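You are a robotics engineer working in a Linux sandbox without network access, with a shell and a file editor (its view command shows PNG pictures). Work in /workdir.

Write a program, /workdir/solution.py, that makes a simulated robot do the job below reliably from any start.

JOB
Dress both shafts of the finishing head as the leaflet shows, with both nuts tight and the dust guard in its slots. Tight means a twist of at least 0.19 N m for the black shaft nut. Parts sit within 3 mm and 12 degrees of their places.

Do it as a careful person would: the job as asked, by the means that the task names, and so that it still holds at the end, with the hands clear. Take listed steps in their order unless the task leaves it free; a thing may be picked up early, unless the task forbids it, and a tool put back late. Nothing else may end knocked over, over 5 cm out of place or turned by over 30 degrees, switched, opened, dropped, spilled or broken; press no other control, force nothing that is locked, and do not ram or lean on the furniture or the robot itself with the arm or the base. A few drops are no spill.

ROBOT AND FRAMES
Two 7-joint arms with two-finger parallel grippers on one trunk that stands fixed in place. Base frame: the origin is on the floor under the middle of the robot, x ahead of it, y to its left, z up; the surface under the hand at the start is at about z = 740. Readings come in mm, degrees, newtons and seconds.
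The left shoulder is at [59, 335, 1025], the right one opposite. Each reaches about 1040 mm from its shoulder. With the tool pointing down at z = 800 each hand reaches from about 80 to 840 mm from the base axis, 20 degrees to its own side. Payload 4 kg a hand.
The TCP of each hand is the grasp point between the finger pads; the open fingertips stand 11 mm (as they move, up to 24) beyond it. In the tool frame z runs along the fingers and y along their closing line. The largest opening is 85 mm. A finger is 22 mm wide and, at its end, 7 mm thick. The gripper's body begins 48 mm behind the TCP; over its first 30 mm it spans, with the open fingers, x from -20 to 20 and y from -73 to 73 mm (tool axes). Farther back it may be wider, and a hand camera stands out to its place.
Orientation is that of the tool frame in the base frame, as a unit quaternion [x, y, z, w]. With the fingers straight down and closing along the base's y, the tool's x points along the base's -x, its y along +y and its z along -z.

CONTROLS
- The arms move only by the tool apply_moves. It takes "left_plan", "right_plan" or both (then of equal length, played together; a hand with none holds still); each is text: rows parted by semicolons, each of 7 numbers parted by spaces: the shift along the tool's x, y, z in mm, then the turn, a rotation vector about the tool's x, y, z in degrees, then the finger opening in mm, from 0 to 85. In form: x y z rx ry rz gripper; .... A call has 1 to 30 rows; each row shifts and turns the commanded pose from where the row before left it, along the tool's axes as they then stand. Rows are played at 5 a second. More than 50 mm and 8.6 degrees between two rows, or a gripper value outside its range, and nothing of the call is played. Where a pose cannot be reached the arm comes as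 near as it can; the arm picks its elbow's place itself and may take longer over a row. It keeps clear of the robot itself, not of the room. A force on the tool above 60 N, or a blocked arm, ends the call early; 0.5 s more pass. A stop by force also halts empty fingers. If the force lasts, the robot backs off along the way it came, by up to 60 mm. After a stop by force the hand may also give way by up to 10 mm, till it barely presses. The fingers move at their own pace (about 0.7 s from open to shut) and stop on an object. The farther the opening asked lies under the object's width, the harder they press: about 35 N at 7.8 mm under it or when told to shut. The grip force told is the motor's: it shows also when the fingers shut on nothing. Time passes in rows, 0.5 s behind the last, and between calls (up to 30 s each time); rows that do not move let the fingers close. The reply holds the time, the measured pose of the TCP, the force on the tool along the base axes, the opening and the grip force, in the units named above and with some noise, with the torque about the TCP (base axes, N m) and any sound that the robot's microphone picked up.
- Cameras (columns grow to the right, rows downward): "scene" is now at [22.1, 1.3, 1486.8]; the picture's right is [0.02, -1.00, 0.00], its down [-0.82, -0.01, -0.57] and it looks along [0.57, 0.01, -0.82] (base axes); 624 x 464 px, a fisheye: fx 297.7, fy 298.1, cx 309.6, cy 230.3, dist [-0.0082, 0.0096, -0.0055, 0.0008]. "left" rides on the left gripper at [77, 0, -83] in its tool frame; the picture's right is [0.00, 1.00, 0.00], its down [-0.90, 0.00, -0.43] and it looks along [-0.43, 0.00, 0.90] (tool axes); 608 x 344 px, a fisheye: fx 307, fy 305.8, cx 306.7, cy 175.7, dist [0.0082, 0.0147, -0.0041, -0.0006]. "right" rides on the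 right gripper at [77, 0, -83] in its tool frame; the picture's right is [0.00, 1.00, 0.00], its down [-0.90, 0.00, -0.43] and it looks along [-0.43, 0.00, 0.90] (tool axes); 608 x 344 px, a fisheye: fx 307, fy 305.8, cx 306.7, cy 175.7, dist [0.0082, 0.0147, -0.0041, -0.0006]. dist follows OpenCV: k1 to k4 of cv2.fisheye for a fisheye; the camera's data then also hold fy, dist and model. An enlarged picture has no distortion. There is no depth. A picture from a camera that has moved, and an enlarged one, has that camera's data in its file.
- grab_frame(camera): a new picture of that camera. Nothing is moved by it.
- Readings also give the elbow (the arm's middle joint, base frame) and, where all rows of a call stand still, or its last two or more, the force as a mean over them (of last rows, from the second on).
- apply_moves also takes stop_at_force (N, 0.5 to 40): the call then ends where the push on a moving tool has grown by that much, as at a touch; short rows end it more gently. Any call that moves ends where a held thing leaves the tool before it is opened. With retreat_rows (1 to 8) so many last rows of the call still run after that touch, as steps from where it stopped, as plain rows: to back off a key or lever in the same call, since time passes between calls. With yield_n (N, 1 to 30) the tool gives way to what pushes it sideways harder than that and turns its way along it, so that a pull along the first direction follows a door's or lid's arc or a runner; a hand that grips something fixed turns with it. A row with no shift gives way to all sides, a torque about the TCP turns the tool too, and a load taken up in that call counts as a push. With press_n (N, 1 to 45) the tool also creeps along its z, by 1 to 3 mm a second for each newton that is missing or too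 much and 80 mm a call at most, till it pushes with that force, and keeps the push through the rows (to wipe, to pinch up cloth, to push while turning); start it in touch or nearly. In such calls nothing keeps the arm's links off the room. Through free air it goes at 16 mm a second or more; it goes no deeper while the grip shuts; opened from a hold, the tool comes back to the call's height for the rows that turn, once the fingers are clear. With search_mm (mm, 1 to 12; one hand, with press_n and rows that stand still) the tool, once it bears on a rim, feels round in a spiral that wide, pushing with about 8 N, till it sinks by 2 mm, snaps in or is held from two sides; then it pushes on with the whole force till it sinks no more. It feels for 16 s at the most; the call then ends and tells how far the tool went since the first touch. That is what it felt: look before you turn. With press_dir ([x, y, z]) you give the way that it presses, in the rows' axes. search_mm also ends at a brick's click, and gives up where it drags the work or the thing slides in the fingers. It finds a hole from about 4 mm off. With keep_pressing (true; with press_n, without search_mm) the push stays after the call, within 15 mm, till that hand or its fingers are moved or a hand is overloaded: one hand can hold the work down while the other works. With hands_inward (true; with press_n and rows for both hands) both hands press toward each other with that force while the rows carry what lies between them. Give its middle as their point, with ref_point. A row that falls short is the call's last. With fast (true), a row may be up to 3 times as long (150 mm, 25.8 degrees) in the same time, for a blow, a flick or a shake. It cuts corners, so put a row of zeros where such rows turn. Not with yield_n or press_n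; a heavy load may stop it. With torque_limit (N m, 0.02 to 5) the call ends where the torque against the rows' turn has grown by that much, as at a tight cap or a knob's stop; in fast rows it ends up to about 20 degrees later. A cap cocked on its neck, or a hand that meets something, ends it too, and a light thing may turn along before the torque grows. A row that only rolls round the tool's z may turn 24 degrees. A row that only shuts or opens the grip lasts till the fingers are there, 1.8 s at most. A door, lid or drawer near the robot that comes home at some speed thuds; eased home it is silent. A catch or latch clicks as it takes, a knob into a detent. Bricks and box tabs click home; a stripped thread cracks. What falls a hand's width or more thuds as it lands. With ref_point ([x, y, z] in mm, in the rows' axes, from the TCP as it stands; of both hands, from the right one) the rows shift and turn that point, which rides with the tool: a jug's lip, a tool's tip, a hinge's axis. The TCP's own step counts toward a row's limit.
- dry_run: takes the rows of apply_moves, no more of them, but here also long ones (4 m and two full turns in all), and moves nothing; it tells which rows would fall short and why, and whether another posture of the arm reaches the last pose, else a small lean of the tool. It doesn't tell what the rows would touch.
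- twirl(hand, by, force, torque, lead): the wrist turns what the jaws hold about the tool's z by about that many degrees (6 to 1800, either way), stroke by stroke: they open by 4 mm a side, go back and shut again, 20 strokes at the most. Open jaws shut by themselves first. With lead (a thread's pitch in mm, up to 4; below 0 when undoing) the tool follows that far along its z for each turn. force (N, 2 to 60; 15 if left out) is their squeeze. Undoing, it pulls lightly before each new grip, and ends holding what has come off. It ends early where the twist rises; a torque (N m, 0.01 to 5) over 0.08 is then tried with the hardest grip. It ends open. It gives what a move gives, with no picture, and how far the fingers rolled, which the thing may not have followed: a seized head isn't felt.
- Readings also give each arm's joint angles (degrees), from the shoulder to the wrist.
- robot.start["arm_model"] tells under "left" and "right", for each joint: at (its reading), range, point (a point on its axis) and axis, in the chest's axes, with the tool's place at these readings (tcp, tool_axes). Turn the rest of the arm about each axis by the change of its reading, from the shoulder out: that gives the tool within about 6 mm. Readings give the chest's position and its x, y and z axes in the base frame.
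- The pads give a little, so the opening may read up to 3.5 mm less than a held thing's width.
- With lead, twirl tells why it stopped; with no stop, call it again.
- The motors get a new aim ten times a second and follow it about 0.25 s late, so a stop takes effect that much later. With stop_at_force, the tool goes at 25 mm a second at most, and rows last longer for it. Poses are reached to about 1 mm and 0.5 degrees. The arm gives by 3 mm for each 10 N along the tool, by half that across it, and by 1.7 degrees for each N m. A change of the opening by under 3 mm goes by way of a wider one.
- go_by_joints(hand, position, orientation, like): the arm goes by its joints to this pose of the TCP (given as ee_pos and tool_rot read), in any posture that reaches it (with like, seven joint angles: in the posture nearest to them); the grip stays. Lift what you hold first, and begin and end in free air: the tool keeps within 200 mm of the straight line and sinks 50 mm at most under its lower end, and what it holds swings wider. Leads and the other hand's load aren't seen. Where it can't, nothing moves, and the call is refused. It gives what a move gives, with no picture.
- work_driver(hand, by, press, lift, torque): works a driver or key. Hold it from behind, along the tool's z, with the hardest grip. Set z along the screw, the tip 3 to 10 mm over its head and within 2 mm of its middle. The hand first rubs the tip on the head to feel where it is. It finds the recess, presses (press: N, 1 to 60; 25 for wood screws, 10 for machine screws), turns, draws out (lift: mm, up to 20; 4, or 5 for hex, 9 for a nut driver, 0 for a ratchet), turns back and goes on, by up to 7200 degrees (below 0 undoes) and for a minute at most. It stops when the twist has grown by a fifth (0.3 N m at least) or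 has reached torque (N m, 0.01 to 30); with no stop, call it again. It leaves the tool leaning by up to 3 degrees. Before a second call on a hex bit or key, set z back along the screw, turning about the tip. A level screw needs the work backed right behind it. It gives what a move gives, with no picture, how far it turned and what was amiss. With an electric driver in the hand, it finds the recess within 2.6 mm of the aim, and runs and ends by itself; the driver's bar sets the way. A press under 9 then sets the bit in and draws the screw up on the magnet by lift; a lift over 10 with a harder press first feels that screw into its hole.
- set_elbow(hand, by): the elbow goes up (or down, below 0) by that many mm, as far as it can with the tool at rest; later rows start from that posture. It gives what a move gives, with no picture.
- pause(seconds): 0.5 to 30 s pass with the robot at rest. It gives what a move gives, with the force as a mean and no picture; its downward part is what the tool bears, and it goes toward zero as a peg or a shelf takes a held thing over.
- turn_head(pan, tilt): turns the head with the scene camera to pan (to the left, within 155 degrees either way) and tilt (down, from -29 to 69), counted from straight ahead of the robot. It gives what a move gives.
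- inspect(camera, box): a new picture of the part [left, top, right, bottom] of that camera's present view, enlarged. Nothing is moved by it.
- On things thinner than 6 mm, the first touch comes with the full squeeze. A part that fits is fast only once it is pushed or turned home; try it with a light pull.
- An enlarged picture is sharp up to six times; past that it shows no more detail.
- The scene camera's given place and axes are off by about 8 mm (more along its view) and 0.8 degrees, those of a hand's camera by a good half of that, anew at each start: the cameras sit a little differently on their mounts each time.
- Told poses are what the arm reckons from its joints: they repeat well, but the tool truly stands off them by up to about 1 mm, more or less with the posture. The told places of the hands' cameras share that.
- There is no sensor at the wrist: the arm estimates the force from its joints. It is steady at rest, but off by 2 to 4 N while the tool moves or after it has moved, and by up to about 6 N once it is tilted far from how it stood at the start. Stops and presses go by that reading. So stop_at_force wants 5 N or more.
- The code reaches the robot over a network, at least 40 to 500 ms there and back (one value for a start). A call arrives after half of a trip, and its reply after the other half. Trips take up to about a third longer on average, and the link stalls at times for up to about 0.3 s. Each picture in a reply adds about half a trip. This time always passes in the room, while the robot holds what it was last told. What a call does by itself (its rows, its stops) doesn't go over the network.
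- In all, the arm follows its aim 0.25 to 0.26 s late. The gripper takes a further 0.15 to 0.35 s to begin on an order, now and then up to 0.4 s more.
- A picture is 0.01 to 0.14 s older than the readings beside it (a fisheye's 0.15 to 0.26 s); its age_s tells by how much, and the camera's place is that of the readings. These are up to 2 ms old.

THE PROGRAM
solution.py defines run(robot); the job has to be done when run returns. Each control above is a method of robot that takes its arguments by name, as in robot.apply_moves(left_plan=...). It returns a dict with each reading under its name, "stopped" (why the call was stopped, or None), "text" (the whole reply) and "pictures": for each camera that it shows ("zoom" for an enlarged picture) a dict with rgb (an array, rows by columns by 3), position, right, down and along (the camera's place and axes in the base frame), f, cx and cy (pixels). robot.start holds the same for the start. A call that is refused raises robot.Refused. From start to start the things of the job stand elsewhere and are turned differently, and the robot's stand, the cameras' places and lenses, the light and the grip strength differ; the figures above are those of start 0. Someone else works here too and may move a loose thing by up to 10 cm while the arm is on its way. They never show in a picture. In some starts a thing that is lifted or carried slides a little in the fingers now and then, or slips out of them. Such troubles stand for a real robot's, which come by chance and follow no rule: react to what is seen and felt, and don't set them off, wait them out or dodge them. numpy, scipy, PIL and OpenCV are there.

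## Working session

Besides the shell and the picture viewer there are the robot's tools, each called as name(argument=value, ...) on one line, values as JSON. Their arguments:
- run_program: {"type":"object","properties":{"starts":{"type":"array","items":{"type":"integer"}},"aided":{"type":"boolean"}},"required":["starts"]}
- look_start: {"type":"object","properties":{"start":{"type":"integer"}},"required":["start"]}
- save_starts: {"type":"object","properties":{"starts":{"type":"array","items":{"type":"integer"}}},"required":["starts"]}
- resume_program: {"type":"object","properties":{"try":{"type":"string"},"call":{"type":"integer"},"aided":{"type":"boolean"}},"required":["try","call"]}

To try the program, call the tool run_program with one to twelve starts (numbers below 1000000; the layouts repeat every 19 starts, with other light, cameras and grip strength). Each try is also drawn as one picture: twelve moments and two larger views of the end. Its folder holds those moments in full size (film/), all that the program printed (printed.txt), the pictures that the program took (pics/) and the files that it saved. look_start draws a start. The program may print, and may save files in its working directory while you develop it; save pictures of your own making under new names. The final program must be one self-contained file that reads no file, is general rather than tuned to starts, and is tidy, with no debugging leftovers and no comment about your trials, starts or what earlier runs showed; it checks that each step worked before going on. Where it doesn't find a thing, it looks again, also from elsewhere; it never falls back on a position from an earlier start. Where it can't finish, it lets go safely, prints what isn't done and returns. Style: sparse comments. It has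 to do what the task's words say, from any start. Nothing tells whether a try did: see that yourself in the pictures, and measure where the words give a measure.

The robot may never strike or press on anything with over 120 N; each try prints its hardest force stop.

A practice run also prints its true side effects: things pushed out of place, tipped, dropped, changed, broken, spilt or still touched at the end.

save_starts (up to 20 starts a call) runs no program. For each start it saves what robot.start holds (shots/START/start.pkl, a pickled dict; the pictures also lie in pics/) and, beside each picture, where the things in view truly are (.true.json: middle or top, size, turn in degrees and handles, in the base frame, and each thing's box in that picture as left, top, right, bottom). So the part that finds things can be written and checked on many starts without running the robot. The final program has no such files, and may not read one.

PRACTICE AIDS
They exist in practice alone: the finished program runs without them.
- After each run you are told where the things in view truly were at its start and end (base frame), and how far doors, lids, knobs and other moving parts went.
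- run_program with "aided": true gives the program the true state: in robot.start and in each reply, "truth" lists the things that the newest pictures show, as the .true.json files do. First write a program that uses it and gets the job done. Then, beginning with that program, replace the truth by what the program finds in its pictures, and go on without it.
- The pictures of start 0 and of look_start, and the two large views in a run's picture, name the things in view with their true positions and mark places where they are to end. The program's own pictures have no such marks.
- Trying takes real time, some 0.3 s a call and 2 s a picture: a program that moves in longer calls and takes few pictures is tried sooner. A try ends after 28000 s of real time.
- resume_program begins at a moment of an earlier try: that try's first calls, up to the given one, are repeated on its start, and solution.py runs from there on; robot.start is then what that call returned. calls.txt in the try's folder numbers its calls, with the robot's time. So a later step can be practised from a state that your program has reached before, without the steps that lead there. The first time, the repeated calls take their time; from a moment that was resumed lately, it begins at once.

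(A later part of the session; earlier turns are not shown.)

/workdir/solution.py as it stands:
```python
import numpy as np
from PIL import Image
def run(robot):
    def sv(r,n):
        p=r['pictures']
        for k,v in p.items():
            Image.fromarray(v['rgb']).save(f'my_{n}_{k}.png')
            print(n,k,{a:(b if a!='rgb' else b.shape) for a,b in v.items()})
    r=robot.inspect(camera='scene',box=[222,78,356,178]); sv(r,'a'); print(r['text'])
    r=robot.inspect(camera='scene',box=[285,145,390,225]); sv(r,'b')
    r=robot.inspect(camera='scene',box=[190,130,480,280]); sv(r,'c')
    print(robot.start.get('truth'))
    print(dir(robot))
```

View /workdir/runs/003_start0/film.png

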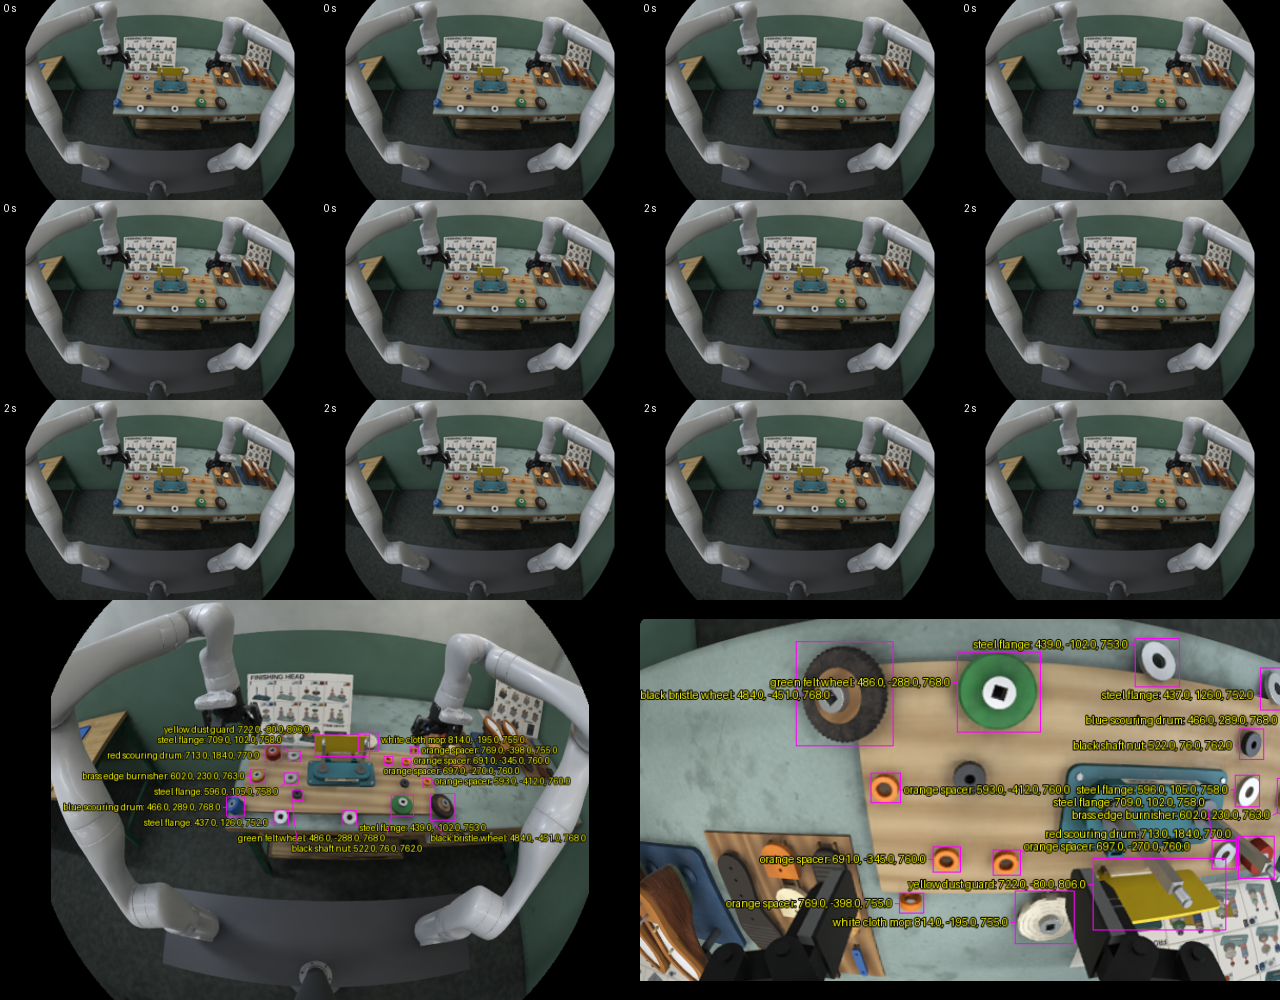

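View /workdir/runs/003_start0/my_a_zoom.png

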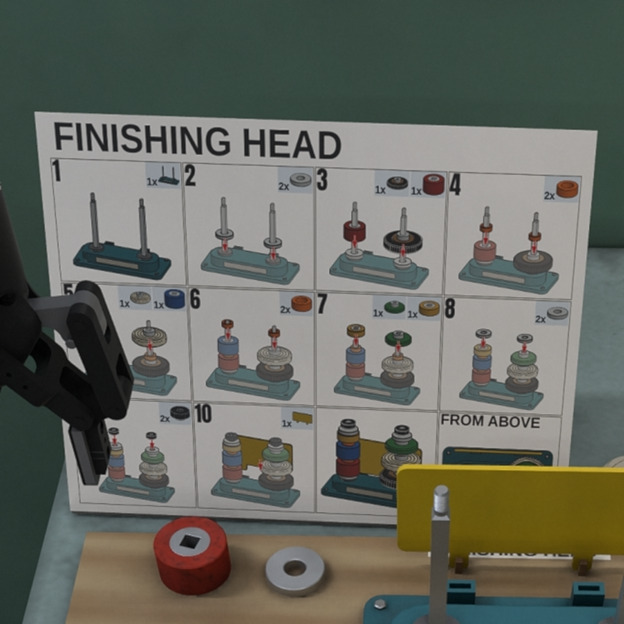

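View /workdir/runs/003_start0/my_b_zoom.png

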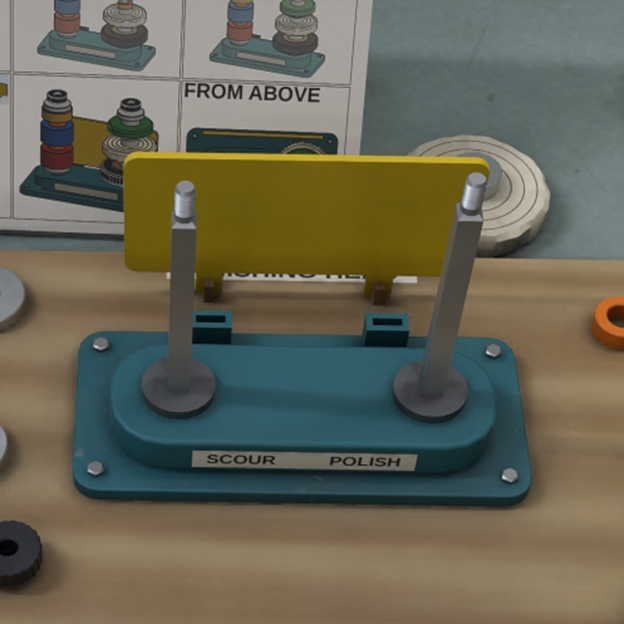

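View /workdir/runs/003_start0/my_c_zoom.png

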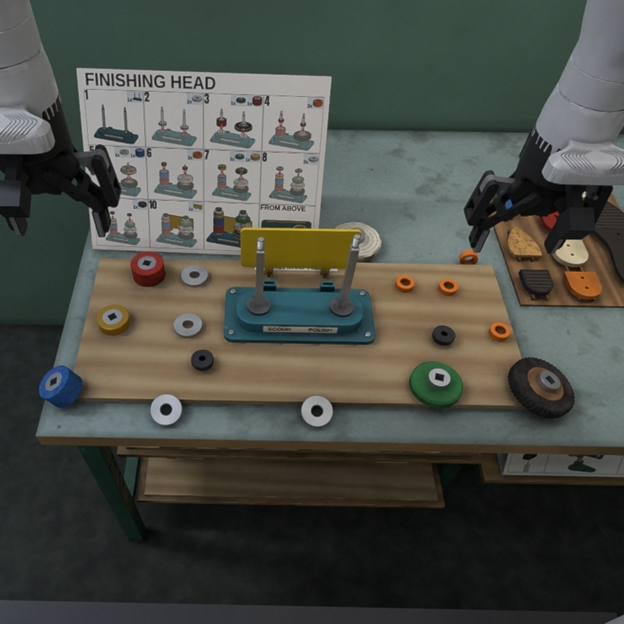

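```bash
cd /workdir; cat > /tmp/a.py <<'E'
import json,pickle,numpy as np
from PIL import Image
for s in range(19):
    T={}
    for c in ['scene','left','right']:
        for t in json.load(open(f'shots/{s}/pics/000_{c}.true.json'))['things']:
            T[(t['name'],tuple(t['centre']))]=t
    print('== start',s,len(T))
    for k in sorted(T):
        t=T[k]; print('  ',t['name'][:14].ljust(14),[int(x) for x in t['centre']],int(t['yaw']),'tilt',t['tilt'], {a:b for a,b in t.items() if a not in ('name','centre','yaw','tilt','size','box','foot_top_z')} or '')
ims=[]
for s in range(19):
    d=pickle.load(open(f'shots/{s}/start.pkl','rb'))
    ims.append(d['pictures']['scene']['rgb'])
for j in range(0,19,6):
    sub=ims[j:j+6]
    while len(sub)<6: sub.append(np.zeros_like(ims[0]))
    Image.fromarray(np.vstack([np.hstack(sub[:3]),np.hstack(sub[3:])])).save(f'/tmp/m{j//6}.png')
E
python3 /tmp/a.py
```

```text
== start 0 16
   black bristle  [484, -451, 768] -146 tilt 14 
   black shaft nu [522, 76, 762] -93 tilt 0 
   blue scouring  [466, 289, 768] 10 tilt 28 
   brass edge bur [602, 230, 763] -55 tilt 0 
   green felt whe [486, -288, 768] 73 tilt 0 
   orange spacer  [593, -412, 760] 53 tilt 0 
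   orange spacer  [691, -345, 760] 61 tilt 0 
   orange spacer  [697, -270, 760] -62 tilt 0 
   orange spacer  [769, -398, 755] -95 tilt 90 
   red scouring d [713, 184, 770] -106 tilt 0 
   steel flange   [437, 126, 752] 154 tilt 20 
   steel flange   [439, -102, 753] 57 tilt 21 
   steel flange   [596, 105, 758] -107 tilt 0 
   steel flange   [709, 102, 758] 31 tilt 0 
   white cloth mo [814, -195, 755] 96 tilt 0 
   yellow dust gu [722, -80, 806] -90 tilt 0 
== start 1 16
   black bristle  [767, -271, 768] -126 tilt 13 
   black shaft nu [415, 47, 748] -76 tilt 0 
   blue scouring  [439, 362, 765] 41 tilt 21 
   brass edge bur [606, 301, 763] -106 tilt 0 
   green felt whe [506, -185, 768] 37 tilt 0 
   orange spacer  [518, 48, 760] 163 tilt 0 
   orange spacer  [634, -360, 746] 2 tilt 0 
   orange spacer  [639, -146, 760] -52 tilt 0 
   orange spacer  [807, -91, 746] 167 tilt 0 
   red scouring d [717, 295, 770] 11 tilt 0 
   steel flange   [482, 217, 758] -107 tilt 0 
   steel flange   [485, 118, 758] 169 tilt 0 
   steel flange   [605, 204, 758] 136 tilt 0 
   steel flange   [706, 189, 758] 81 tilt 0 
   white cloth mo [500, -367, 764] -24 tilt 11 
   yellow dust gu [722, 20, 806] -90 tilt 0 
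== start 2 16
   black bristle  [769, -320, 767] 76 tilt 13 
   black shaft nu [442, -108, 752] -99 tilt 24 
   blue scouring  [426, 251, 756] -13 tilt 0 
   brass edge bur [603, 305, 763] 75 tilt 0 
   green felt whe [463, -197, 768] 176 tilt 0 
   orange spacer  [515, -92, 760] 93 tilt 0 
   orange spacer  [589, -232, 760] 162 tilt 0 
   orange spacer  [632, -418, 746] -13 tilt 0 
   orange spacer  [737, -195, 760] -70 tilt 0 
   red scouring d [686, 303, 770] 103 tilt 0 
   steel flange   [423, 64, 744] -41 tilt 0 
   steel flange   [508, 108, 758] -73 tilt 0 
   steel flange   [516, 10, 758] -135 tilt 0 
   steel flange   [524, 199, 758] -24 tilt 0 
   white cloth mo [510, -359, 769] -57 tilt 0 
   yellow dust gu [722, -30, 806] -90 tilt 0 
== start 3 16
   black bristle  [606, -326, 770] 1 tilt 0 
   black shaft nu [332, 209, 748] 49 tilt 0 
   blue scouring  [336, 296, 764] -49 tilt 19 
   brass edge bur [509, 206, 763] -97 tilt 0 
   green felt whe [419, -249, 768] 136 tilt 0 
   orange spacer  [417, 151, 760] 71 tilt 0 
   orange spacer  [460, -384, 760] 109 tilt 0 
   orange spacer  [512, -295, 760] 21 tilt 0 
   orange spacer  [517, -418, 746] 110 tilt 0 
   red scouring d [527, 301, 770] 55 tilt 0 
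   steel flange   [339, 34, 753] 121 tilt 21 
   steel flange   [339, 111, 753] -156 tilt 21 
   steel flange   [427, 256, 758] -121 tilt 0 
   steel flange   [503, 138, 758] -178 tilt 0 
   white cloth mo [350, -379, 768] -10 tilt 17 
   yellow dust gu [622, -30, 806] -90 tilt 0 
== start 4 16
   black bristle  [765, -321, 770] 154 tilt 0 
   black shaft nu [495, -63, 755] -168 tilt 46 
   blue scouring  [538, 344, 766] -135 tilt 22 
   brass edge bur [657, 323, 763] -6 tilt 0 
   green felt whe [543, -265, 768] 116 tilt 0 
   orange spacer  [549, -64, 760] -172 tilt 0 
   orange spacer  [660, -262, 760] 141 tilt 0 
   orange spacer  [829, -123, 746] -42 tilt 0 
   orange spacer  [831, -214, 746] -90 tilt 0 
   red scouring d [749, 197, 770] 3 tilt 0 
   steel flange   [509, -138, 758] 76 tilt 0 
   steel flange   [524, 84, 758] 120 tilt 0 
   steel flange   [540, 191, 758] 47 tilt 0 
   steel flange   [674, 145, 758] 163 tilt 0 
   white cloth mo [540, -414, 764] 40 tilt 12 
   yellow dust gu [772, -30, 806] -90 tilt 0 
== start 5 16
   black bristle  [594, -354, 770] 175 tilt 0 
   black shaft nu [277, -18, 748] 155 tilt 0 
   blue scouring  [329, 232, 770] -42 tilt 0 
   brass edge bur [457, 286, 761] 79 tilt 29 
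   green felt whe [312, -295, 768] -87 tilt 0 
   orange spacer  [291, -127, 753] -151 tilt 30 
   orange spacer  [382, -133, 760] -165 tilt 0 
   orange spacer  [454, -470, 746] -75 tilt 0 
   orange spacer  [471, -349, 760] 156 tilt 0 
   red scouring d [554, 256, 770] -97 tilt 0 
   steel flange   [295, 128, 754] -106 tilt 26 
   steel flange   [350, -33, 758] 115 tilt 0 
   steel flange   [355, 40, 758] -90 tilt 0 
   steel flange   [528, 144, 758] 76 tilt 0 
   white cloth mo [339, -436, 769] 162 tilt 0 
   yellow dust gu [572, -80, 806] -90 tilt 0 
== start 6 16
   black bristle  [683, -425, 770] -70 tilt 0 
   black shaft nu [611, 69, 762] 109 tilt 0 
   blue scouring  [500, -1, 770] -175 tilt 0 
   brass edge bur [602, 180, 763] -55 tilt 0 
   green felt whe [450, -296, 767] 2 tilt 20 
   orange spacer  [424, -391, 746] 92 tilt 0 
   orange spacer  [502, -389, 760] -135 tilt 0 
   orange spacer  [534, -322, 760] 135 tilt 0 
   orange spacer  [797, -356, 746] 28 tilt 0 
   red scouring d [707, 225, 770] -11 tilt 0 
   steel flange   [421, 150, 744] -97 tilt 0 
   steel flange   [438, -176, 753] 28 tilt 20 
   steel flange   [438, -89, 752] -40 tilt 20 
   steel flange   [709, 129, 758] 65 tilt 0 
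   white cloth mo [470, -500, 767] 37 tilt 15 
   yellow dust gu [722, -130, 806] -90 tilt 0 
== start 7 16
   black bristle  [639, -343, 770] 179 tilt 0 
   black shaft nu [584, 193, 762] -122 tilt 0 
   blue scouring  [391, 281, 766] 170 tilt 22 
   brass edge bur [555, 306, 763] 25 tilt 0 
   green felt whe [460, -210, 768] -55 tilt 0 
   orange spacer  [369, -150, 746] 152 tilt 0 
   orange spacer  [522, -397, 756] -20 tilt 47 
   orange spacer  [551, -224, 760] -180 tilt 0 
   orange spacer  [699, -223, 760] -54 tilt 0 
   red scouring d [642, 304, 770] 161 tilt 0 
   steel flange   [387, 156, 752] 173 tilt 20 
   steel flange   [470, 74, 758] 77 tilt 0 
   steel flange   [493, 169, 758] 66 tilt 0 
   steel flange   [681, 156, 758] -10 tilt 0 
   white cloth mo [418, -397, 768] -166 tilt 16 
   yellow dust gu [672, -30, 806] -90 tilt 0 
== start 8 16
   black bristle  [765, -264, 768] 17 tilt 14 
   black shaft nu [416, 140, 748] 23 tilt 0 
   black shaft nu [424, -19, 748] -77 tilt 0 
   blue scouring  [501, 359, 770] -79 tilt 0 
   brass edge bur [590, 386, 761] 172 tilt 29 
   green felt whe [432, -151, 763] 175 tilt 13 
   orange spacer  [532, -163, 760] 140 tilt 0 
   orange spacer  [589, -138, 760] -71 tilt 0 
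   orange spacer  [622, -255, 760] 71 tilt 0 
   red scouring d [629, 304, 770] -7 tilt 0 
   steel flange   [451, 227, 757] -177 tilt 33 
   steel flange   [482, 57, 758] -180 tilt 0 
   steel flange   [543, 212, 758] 95 tilt 0 
   steel flange   [729, 220, 758] -19 tilt 0 
   white cloth mo [465, -311, 769] 61 tilt 0 
   yellow dust gu [722, 20, 806] -90 tilt 0 
== start 9 16
   black bristle  [683, -339, 765] -42 tilt 11 
   black shaft nu [394, 125, 762] 147 tilt 0 
   blue scouring  [332, 253, 764] -74 tilt 17 
   brass edge bur [503, 205, 763] -108 tilt 0 
   green felt whe [410, -260, 768] -55 tilt 0 
   orange spacer  [383, -77, 760] 89 tilt 0 
   orange spacer  [422, -24, 760] 177 tilt 0 
   orange spacer  [545, -265, 760] -90 tilt 0 
   orange spacer  [700, -233, 746] 73 tilt 0 
   red scouring d [626, 263, 770] 1 tilt 0 
   steel flange   [323, 176, 744] -170 tilt 0 
   steel flange   [330, 6, 744] 115 tilt 0 
   steel flange   [471, 120, 758] 84 tilt 0 
   steel flange   [602, 105, 758] -109 tilt 0 
   white cloth mo [420, -422, 769] 68 tilt 0 
   yellow dust gu [622, -80, 806] -90 tilt 0 
== start 10 16
   black bristle  [762, -337, 769] 33 tilt 15 
   black shaft nu [435, 68, 748] -154 tilt 0 
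   blue scouring  [446, 289, 768] 142 tilt 28 
   brass edge bur [598, 310, 763] -97 tilt 0 
   green felt whe [510, -210, 768] -55 tilt 0 
   orange spacer  [430, -336, 746] -82 tilt 0 
   orange spacer  [500, -115, 760] -90 tilt 0 
   orange spacer  [630, -202, 760] -176 tilt 0 
   orange spacer  [705, -215, 760] -90 tilt 0 
   red scouring d [695, 280, 770] -70 tilt 0 
   steel flange   [422, 140, 744] 110 tilt 0 
   steel flange   [506, 20, 758] -171 tilt 0 
   steel flange   [598, 200, 758] 84 tilt 0 
   steel flange   [710, 148, 758] -33 tilt 0 
   white cloth mo [539, -402, 766] -160 tilt 14 
   yellow dust gu [722, -30, 806] -90 tilt 0 
== start 11 16
   black bristle  [772, -354, 767] 169 tilt 12 
   black shaft nu [431, -94, 748] 57 tilt 0 
   blue scouring  [456, 264, 770] -48 tilt 0 
   brass edge bur [624, 286, 761] -157 tilt 30 
   green felt whe [510, -260, 768] -55 tilt 0 
   orange spacer  [501, -95, 760] 68 tilt 0 
   orange spacer  [655, -255, 760] -18 tilt 0 
   orange spacer  [763, -195, 755] -98 tilt 43 
   orange spacer  [804, -264, 746] -1 tilt 0 
   red scouring d [728, 225, 770] 0 tilt 0 
   steel flange   [426, 83, 744] -53 tilt 0 
   steel flange   [498, 52, 758] 4 tilt 0 
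   steel flange   [582, 186, 758] 90 tilt 0 
   steel flange   [673, 89, 758] -99 tilt 0 
   white cloth mo [560, -420, 769] 18 tilt 0 
   yellow dust gu [722, -80, 806] -90 tilt 0 
== start 12 16
   black bristle  [736, -498, 770] 76 tilt 0 
   black shaft nu [473, -33, 748] 124 tilt 0 
   black shaft nu [560, -176, 762] 77 tilt 0 
   blue scouring  [483, 167, 764] -80 tilt 18 
   brass edge bur [489, 91, 758] -175 tilt 20 
   green felt whe [560, -360, 768] -55 tilt 0 
   orange spacer  [660, -359, 760] -116 tilt 0 
   orange spacer  [751, -378, 760] -174 tilt 0 
   orange spacer  [845, -362, 746] -5 tilt 0 
   red scouring d [699, 125, 770] -47 tilt 0 
   steel flange   [471, -129, 744] -42 tilt 0 
   steel flange   [594, 8, 758] -146 tilt 0 
   steel flange   [680, 8, 758] 104 tilt 0 
   steel flange   [745, 30, 758] -90 tilt 0 
   white cloth mo [501, -496, 768] 76 tilt 18 
   yellow dust gu [772, -180, 806] -90 tilt 0 
== start 13 16
   black bristle  [644, -328, 770] 89 tilt 0 
   black shaft nu [415, 38, 762] 174 tilt 0 
   blue scouring  [364, 257, 770] -65 tilt 0 
   brass edge bur [499, 344, 758] -162 tilt 22 
   green felt whe [410, -210, 768] -55 tilt 0 
   orange spacer  [346, 33, 754] 102 tilt 39 
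   orange spacer  [490, -215, 760] -90 tilt 0 
   orange spacer  [568, -216, 760] -76 tilt 0 
   orange spacer  [664, -156, 755] 46 tilt 39 
   red scouring d [509, 174, 770] -157 tilt 0 
   steel flange   [328, 100, 744] -62 tilt 0 
   steel flange   [408, -64, 758] 101 tilt 0 
   steel flange   [415, 128, 758] -163 tilt 0 
   steel flange   [600, 179, 758] -93 tilt 0 
   white cloth mo [429, -412, 765] -116 tilt 12 
   yellow dust gu [622, -30, 806] -90 tilt 0 
== start 14 16
   black bristle  [738, -390, 770] 120 tilt 0 
   black shaft nu [419, -169, 748] -64 tilt 0 
   blue scouring  [509, 186, 770] -42 tilt 0 
   brass edge bur [561, 295, 758] -109 tilt 21 
   green felt whe [472, -250, 768] -97 tilt 0 
   orange spacer  [446, 3, 754] -21 tilt 38 
   orange spacer  [584, -275, 760] 19 tilt 0 
   orange spacer  [754, -266, 760] -96 tilt 0 
   orange spacer  [782, -162, 746] 85 tilt 0 
   red scouring d [720, 198, 770] -178 tilt 0 
   steel flange   [421, 207, 744] 99 tilt 0 
   steel flange   [580, 100, 758] -24 tilt 0 
   steel flange   [597, 210, 758] -163 tilt 0 
   steel flange   [680, 109, 758] 139 tilt 0 
   white cloth mo [538, -462, 765] -21 tilt 12 
   yellow dust gu [722, -80, 806] -90 tilt 0 
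== start 15 16
   black bristle  [615, -337, 768] -131 tilt 14 
   black shaft nu [387, 175, 762] 117 tilt 0 
   blue scouring  [333, 322, 770] 66 tilt 0 
   brass edge bur [424, 300, 763] 135 tilt 0 
   green felt whe [360, -210, 768] -55 tilt 0 
   orange spacer  [262, -189, 746] 78 tilt 0 
   orange spacer  [323, -346, 760] -108 tilt 0 
   orange spacer  [471, -283, 760] -123 tilt 0 
   orange spacer  [568, -160, 760] 3 tilt 0 
   red scouring d [535, 324, 770] -177 tilt 0 
   steel flange   [270, 153, 744] 57 tilt 0 
   steel flange   [279, 68, 744] 36 tilt 0 
   steel flange   [452, 180, 758] -90 tilt 0 
   steel flange   [573, 122, 758] 10 tilt 0 
   white cloth mo [452, -409, 765] -19 tilt 13 
   yellow dust gu [572, -30, 806] -90 tilt 0 
== start 16 16
   black bristle  [582, -346, 770] -95 tilt 0 
   black shaft nu [391, 121, 762] 15 tilt 0 
   blue scouring  [397, 319, 770] -84 tilt 0 
   brass edge bur [525, 310, 763] -159 tilt 0 
   green felt whe [346, -158, 766] -96 tilt 18 
   orange spacer  [326, 80, 746] -116 tilt 0 
   orange spacer  [375, -241, 760] -135 tilt 0 
   orange spacer  [490, -215, 760] -90 tilt 0 
   orange spacer  [693, -199, 746] -25 tilt 0 
   red scouring d [614, 343, 766] 89 tilt 23 
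   steel flange   [322, -61, 744] -103 tilt 0 
   steel flange   [350, 187, 756] -2 tilt 32 
   steel flange   [485, 154, 758] 0 tilt 0 
   steel flange   [627, 263, 758] 172 tilt 0 
   white cloth mo [372, -373, 769] -23 tilt 0 
   yellow dust gu [622, -30, 806] -90 tilt 0 
== start 17 16
   black bristle  [686, -279, 770] -173 tilt 0 
   black shaft nu [552, 152, 762] 97 tilt 0 
   black shaft nu [803, -209, 762] 47 tilt 0 
   blue scouring  [523, -57, 770] -146 tilt 0 
   brass edge bur [550, 82, 763] 82 tilt 0 
   green felt whe [527, -210, 768] -130 tilt 0 
   orange spacer  [567, 19, 760] 98 tilt 0 
   orange spacer  [617, -190, 760] 96 tilt 0 
   orange spacer  [661, -428, 746] 8 tilt 0 
   red scouring d [768, 308, 770] 37 tilt 0 
   steel flange   [476, 66, 744] -1 tilt 0 
   steel flange   [489, 232, 753] -73 tilt 21 
   steel flange   [569, 223, 758] -74 tilt 0 
   steel flange   [745, 168, 758] -33 tilt 0 
   white cloth mo [521, -344, 769] 68 tilt 0 
   yellow dust gu [772, -30, 806] -90 tilt 0 
== start 18 16
   black bristle  [663, -429, 770] -3 tilt 0 
   black shaft nu [369, -238, 748] -169 tilt 0 
   blue scouring  [438, 206, 770] -132 tilt 0 
   brass edge bur [534, 69, 763] -117 tilt 0 
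   green felt whe [504, -334, 768] 86 tilt 0 
   orange spacer  [379, -422, 746] 92 tilt 0 
   orange spacer  [423, -212, 760] -77 tilt 0 
   orange spacer  [683, -307, 760] -25 tilt 0 
   orange spacer  [721, -218, 746] 138 tilt 0 
   red scouring d [673, 192, 770] -98 tilt 0 
   steel flange   [376, 118, 744] 87 tilt 0 
   steel flange   [379, 14, 744] -68 tilt 0 
   steel flange   [397, -117, 755] 90 tilt 27 
   steel flange   [579, 165, 758] -143 tilt 0 
   white cloth mo [473, -464, 769] 94 tilt 0 
   yellow dust gu [672, -130, 806] -90 tilt 0 
```

View /tmp/m0.png

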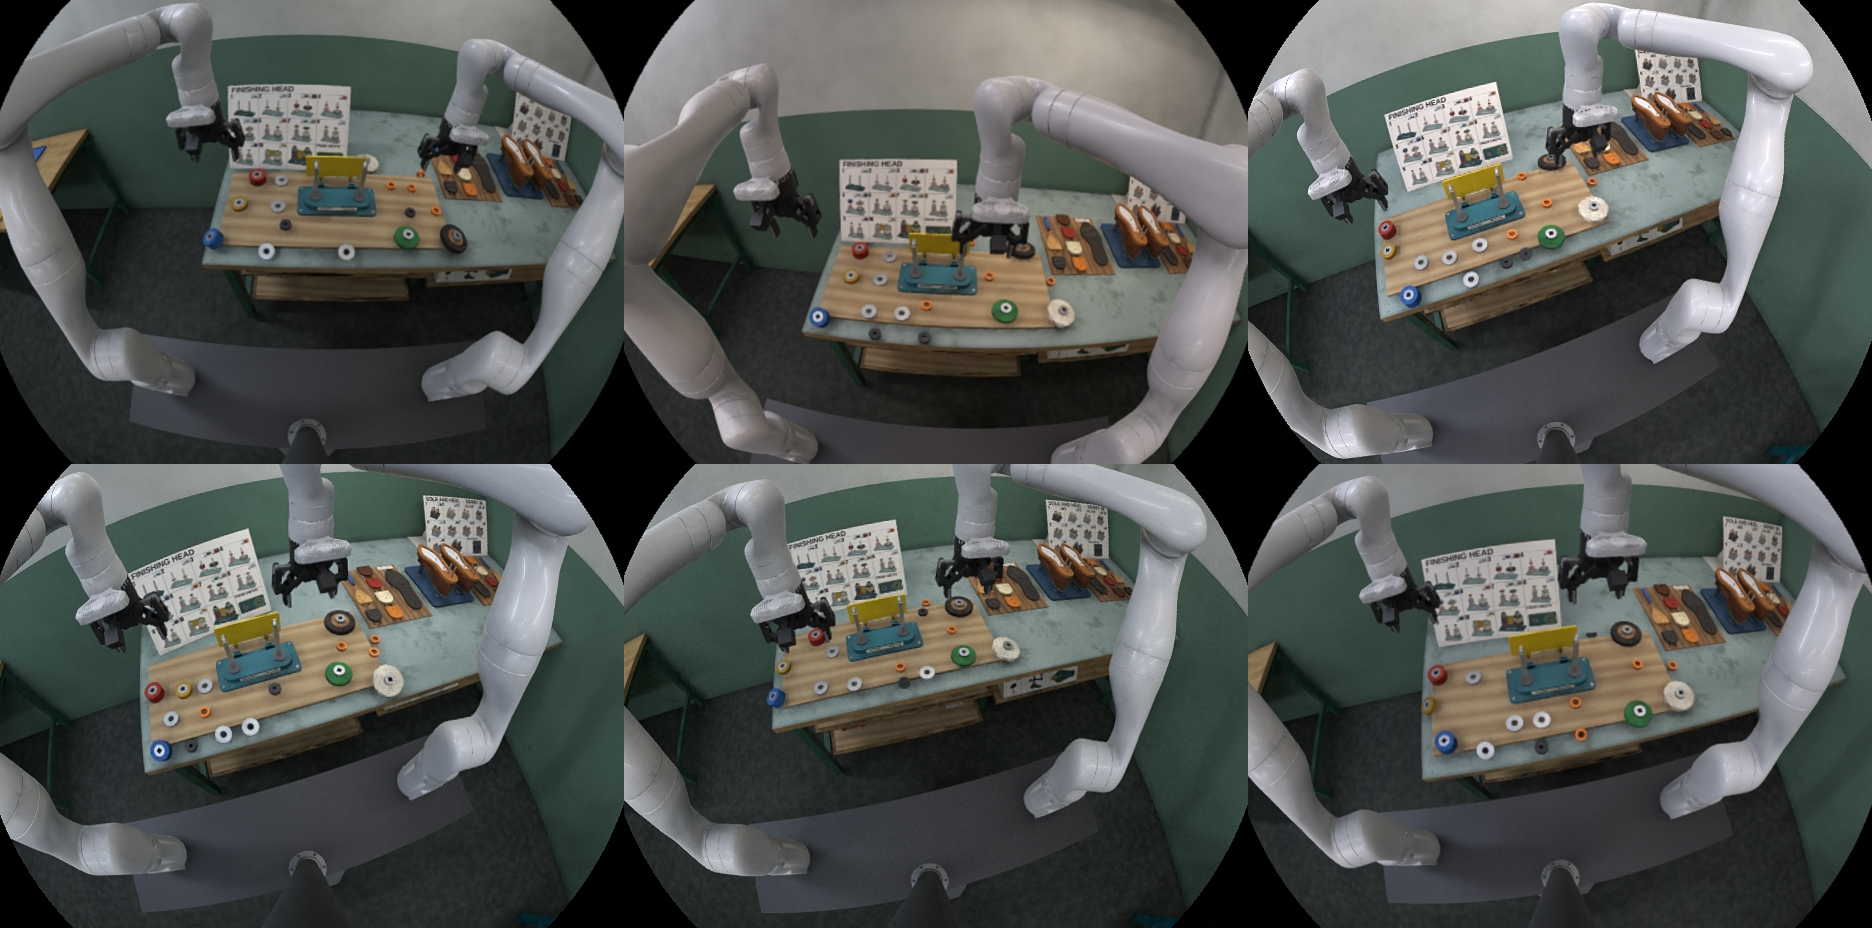

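View /tmp/m1.png

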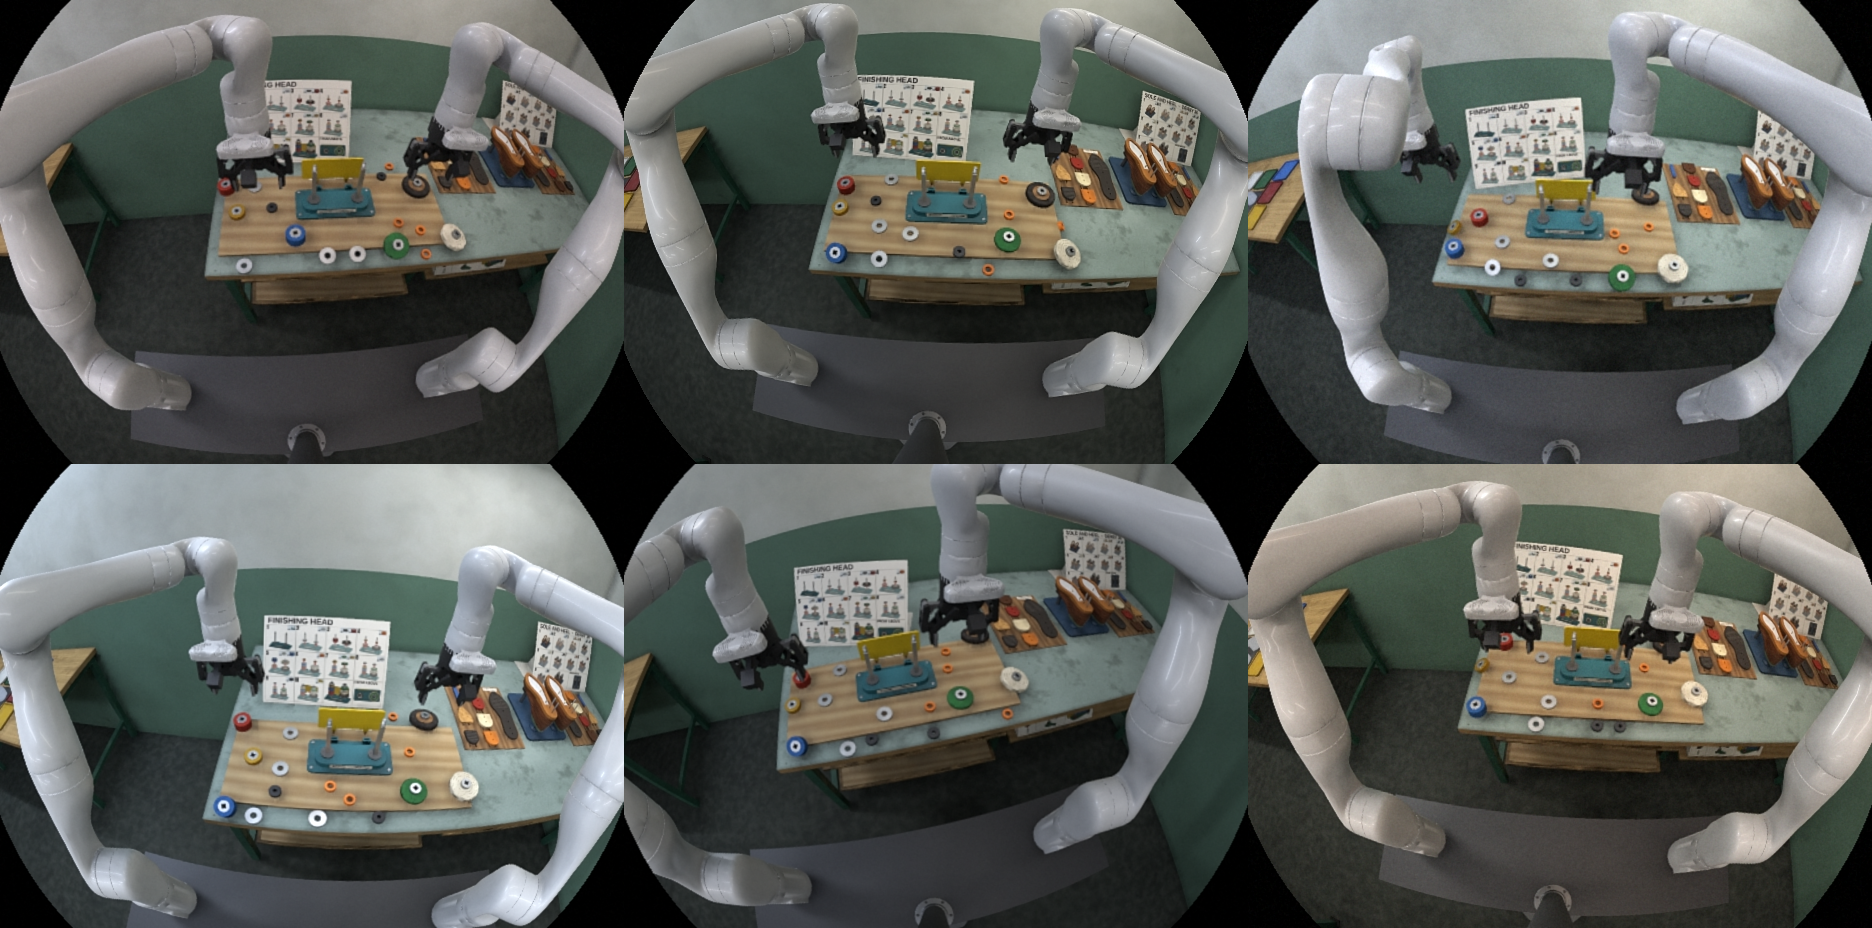

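View /tmp/m2.png

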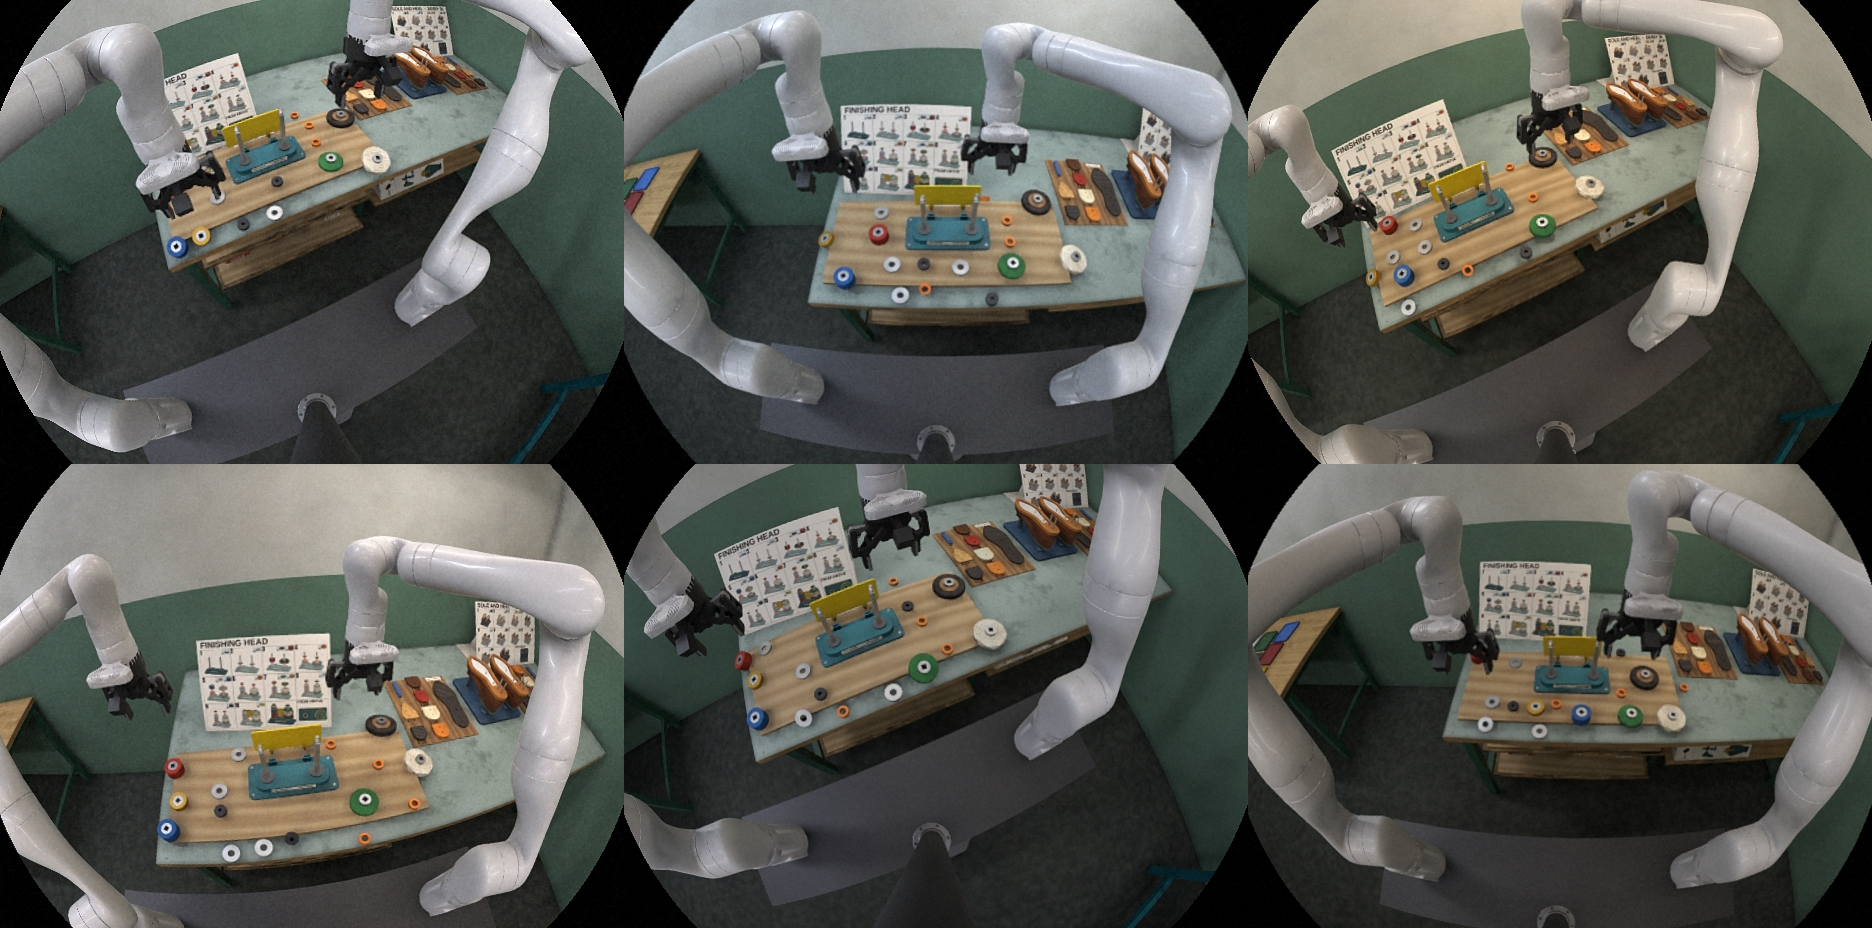

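```bash
mkdir -p /workdir/dev; cd /workdir; cat > dev/base.py <<'E'
import numpy as np, cv2, pickle, time
from PIL import Image
from scipy.spatial.transform import Rotation as Rot
DOWN=np.diag([-1.,1,-1])
def rz(a): return Rot.from_euler('z',a,degrees=True).as_matrix()
def ry(a): return Rot.from_euler('y',a,degrees=True).as_matrix()
def rx(a): return Rot.from_euler('x',a,degrees=True).as_matrix()
class B:
    def __init__(s,robot):
        s.r=robot; s.last=robot.start; s.g={'left':85,'right':85}; s.n=0
    def call(s,name,**k):
        t=time.time()
        r=getattr(s.r,name)(**k)
        if 'left_ee_pos' in r: s.last=r
        s.dt=time.time()-t
        return r
    def pose(s,h):
        return np.array(s.last[h+'_ee_pos'],float),Rot.from_quat(s.last[h+'_tool_rot']).as_matrix()
    def rows(s,h,p,R,g,step=45,astep=8):
        p0,R0=s.pose(h)
        rv=Rot.from_matrix(R0.T@R).as_rotvec()
        n=int(max(1,np.ceil(np.linalg.norm(p-p0)/step),np.ceil(np.degrees(np.linalg.norm(rv))/astep)))
        out=[];Rc=R0
        for i in range(n):
            d=Rc.T@(p-p0)/n
            out.append([*d,*np.degrees(rv/n),g]); Rc=Rc@Rot.from_rotvec(rv/n).as_matrix()
        return out
    def play(s,h,rows,**k):
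        for i in range(0,len(rows),30):
            r=s.call('apply_moves',**{h+'_plan':';'.join(' '.join('%.3f'%v for v in row) for row in rows[i:i+30])},**k)
        s.g[h]=rows[-1][6]
        return r
    def go(s,h,p,R=None,g=None,step=45,astep=8,**k):
        if R is None: R=s.pose(h)[1]
        if g is None: g=s.g[h]
        return s.play(h,s.rows(h,np.array(p,float),R,g,step,astep),**k)
    def save(s,pic,name):
        pickle.dump((pic,{k:v for k,v in s.last.items() if k not in('pictures','truth')}),open(name+'.pkl','wb'))
        Image.fromarray(pic['rgb']).save(name+'.png')
    def snap(s,cam,name,box=None):
        if box is None: pic=s.call('grab_frame',camera=cam)['pictures'][cam]
        else: pic=s.call('inspect',camera=cam,box=box)['pictures']['zoom']
        s.save(pic,name); return pic
E
cat dev/base.py > solution.py; cat >> solution.py <<'E'
def run(robot):
    b=B(robot)
    r=b.go('left',[640,110,1020],ry(-35)@DOWN); print(r['text'],list(r['pictures']),b.dt)
    b.snap('left','a1'); print(b.dt)
    b.snap('left','a2',[150,0,450,300]); print(b.dt)
    b.snap('left','a3',[100,100,340,340])
    b.snap('left','a4',[250,100,490,340])
    r=b.go('left',[500,300,1050],DOWN); print(r['text'])
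    r=b.go('right',[640,-80,990],DOWN); print(r['text'])
    b.snap('right','b1')
    b.snap('right','b2',[180,40,440,300])
    r=b.go('right',[480,-80,900],ry(-45)@DOWN); print(r['text'])
    b.snap('right','b3')
    b.snap('right','b4',[170,20,450,300])
    r=b.go('right',[560,-240,1000],DOWN)
    r=b.go('right',[660,-260,900],rz(90)@ry(-35)@DOWN); print(r['text'])
    b.snap('right','b5')
    b.snap('right','b6',[150,20,450,320])
E
```

```text
(no output)
```

run_program(starts=[0], aided=true)

```text
start 0: the program ran to its end; ended at 21 s after 16 calls; force stops 0; side effects: none; picture: runs/004_start0/film.png
truly, at the start (base frame, mm): steel flange middle [439.0, -102.0, 753.0], turned 57.0 degrees; red scouring drum middle [713.0, 184.0, 770.0], turned -106.0 degrees; orange spacer middle [697.0, -270.0, 760.0], turned -62.0 degrees; blue scouring drum middle [466.0, 289.0, 768.0], turned 10.0 degrees; orange spacer middle [593.0, -412.0, 760.0], turned 53.0 degrees; brass edge burnisher middle [602.0, 230.0, 763.0], turned -55.0 degrees; steel flange middle [437.0, 126.0, 752.0], turned 154.0 degrees; steel flange middle [596.0, 105.0, 758.0], turned -107.0 degrees; black bristle wheel middle [484.0, -451.0, 768.0], turned -146.0 degrees; orange spacer middle [691.0, -345.0, 760.0], turned 61.0 degrees; white cloth mop middle [814.0, -195.0, 755.0], turned 96.0 degrees; orange spacer middle [769.0, -398.0, 755.0], turned -95.0 degrees; green felt wheel middle [486.0, -288.0, 768.0], turned 73.0 degrees; steel flange middle [709.0, 102.0, 758.0], turned 31.0 degrees; yellow dust guard middle [722.0, -80.0, 806.0], turned -90.0 degrees; black shaft nut middle [522.0, 76.0, 762.0], turned -93.0 degrees
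truly, at the end (base frame, mm): steel flange middle [439.0, -102.0, 753.0], turned 57.0 degrees; red scouring drum middle [713.0, 184.0, 770.0], turned -106.0 degrees; orange spacer middle [697.0, -270.0, 760.0], turned -62.0 degrees; blue scouring drum middle [466.0, 289.0, 768.0], turned 10.0 degrees; orange spacer middle [593.0, -412.0, 760.0], turned 53.0 degrees; brass edge burnisher middle [602.0, 230.0, 763.0], turned -55.0 degrees; steel flange middle [437.0, 126.0, 752.0], turned 154.0 degrees; steel flange middle [596.0, 105.0, 758.0], turned -107.0 degrees; black bristle wheel middle [484.0, -451.0, 768.0], turned -146.0 degrees; orange spacer middle [691.0, -345.0, 760.0], turned 61.0 degrees; white cloth mop middle [814.0, -195.0, 755.0], turned 96.0 degrees; orange spacer middle [769.0, -398.0, 755.0], turned -95.0 degrees; green felt wheel middle [486.0, -288.0, 768.0], turned 73.0 degrees; steel flange middle [709.0, 102.0, 758.0], turned 31.0 degrees; yellow dust guard middle [722.0, -80.0, 806.0], turned -90.0 degrees; black shaft nut middle [522.0, 76.0, 762.0], turned -93.0 degrees
6
left_ee_pos: [501.1, 300.9, 1048.3]
left_tool_rot: [0.002, 1.0, -0.004, 0.0]
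left_ft_force: [-1.6, 1.2, -0.2]
left_ft_torque: [-0.33, -0.3, 0.09]
left_width: 85.2
left_grip_force: 0.1
left_joint angles: [-26.3, 24.7, -45.4, 82.3, 17.1, 80.1, 160.9]
left_elbow: [211.1, 413.1, 1409.0]
right_ee_pos: [640.0, -80.2, 990.1]
right_tool_rot: [0.001, 1.0, -0.002, -0.001]
right_ft_force: [-1.4, 0.2, 0.8]
right_ft_torque: [0.03, -0.35, 0.11]
right_width: 85.2
right_grip_force: 0.0
right_joint angles: [9.1, 56.4, -52.9, 39.7, 41.9, 96.2, 140.1]
right_elbow: [404.0, -283.1, 1262.1]
right joints allow a turn about the tool's z of: [340.0, -40.0]
chest position: [0.0, 0.0, 1024.7]
chest axes: [[1.0, 0.0, 0.0], [0.0, 1.0, 0.0], [0.0, 0.0, 1.0]]
head pan, tilt: [1.0, 55.0]
time_s: 13.0
left_ee_pos: [501.0, 301.1, 1048.4]
left_tool_rot: [0.002, 1.0, -0.004, 0.0]
left_ft_force: [-1.5, 1.4, -0.3]
left_ft_torque: [-0.44, -0.2, 0.12]
left_width: 85.2
left_grip_force: 0.1
left_joint angles: [-26.3, 24.7, -45.4, 82.3, 17.1, 80.1, 160.9]
left_elbow: [210.1, 413.0, 1408.9]
right_ee_pos: [479.5, -80.2, 900.1]
right_tool_rot: [0.0, 0.924, 0.003, 0.382]
right_ft_force: [-1.4, 1.2, 1.1]
right_ft_torque: [0.3, 0.0, -0.28]
right_width: 85.2
right_grip_force: 0.1
right_joint angles: [21.5, 32.6, -39.8, 127.5, 100.5, 53.9, 41.6]
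right_elbow: [270.0, -254.9, 1382.0]
right joints allow a turn about the tool's z of: [220.0, -130.0]
chest position: [0.0, 0.0, 1024.7]
chest axes: [[1.0, 0.0, 0.0], [0.0, 1.0, 0.0], [0.0, 0.0, 1.0]]
head pan, tilt: [1.0, 55.0]
time_s: 19.9
left_ee_pos: [500.8, 301.2, 1048.4]
left_tool_rot: [0.002, 1.0, -0.004, 0.001]
left_ft_force: [-2.3, 0.1, -0.3]
left_ft_torque: [-0.13, -0.31, -0.03]
left_width: 85.2
left_grip_force: 0.0
left_joint angles: [-26.4, 24.6, -45.4, 82.4, 17.1, 80.1, 160.9]
left_elbow: [209.9, 411.9, 1409.1]
right_ee_pos: [615.8, -252.5, 944.5]
right_tool_rot: [-0.408, 0.895, 0.129, 0.13]
right_ft_force: [-1.8, 1.3, 1.6]
right_ft_torque: [-0.08, -0.18, -0.04]
right_width: 85.2
right_grip_force: 0.1
right_joint angles: [-30.8, 86.5, -123.0, 81.1, 84.9, 103.0, 175.5]
right_elbow: [412.8, -557.9, 1056.0]
right hand out of reach, approached as far as the arm can: row 7 (row 7: joint 7 at its end (1 is at the shoulder); short by 4.0 mm and 3.0 degrees)
right joints allow a turn about the tool's z of: [360.0, 0.0]
chest position: [0.0, 0.0, 1024.7]
chest axes: [[1.0, -0.0001, 0.0], [0.0001, 1.0, -0.0001], [0.0, 0.0001, 1.0]]
head pan, tilt: [1.0, 55.0]
```

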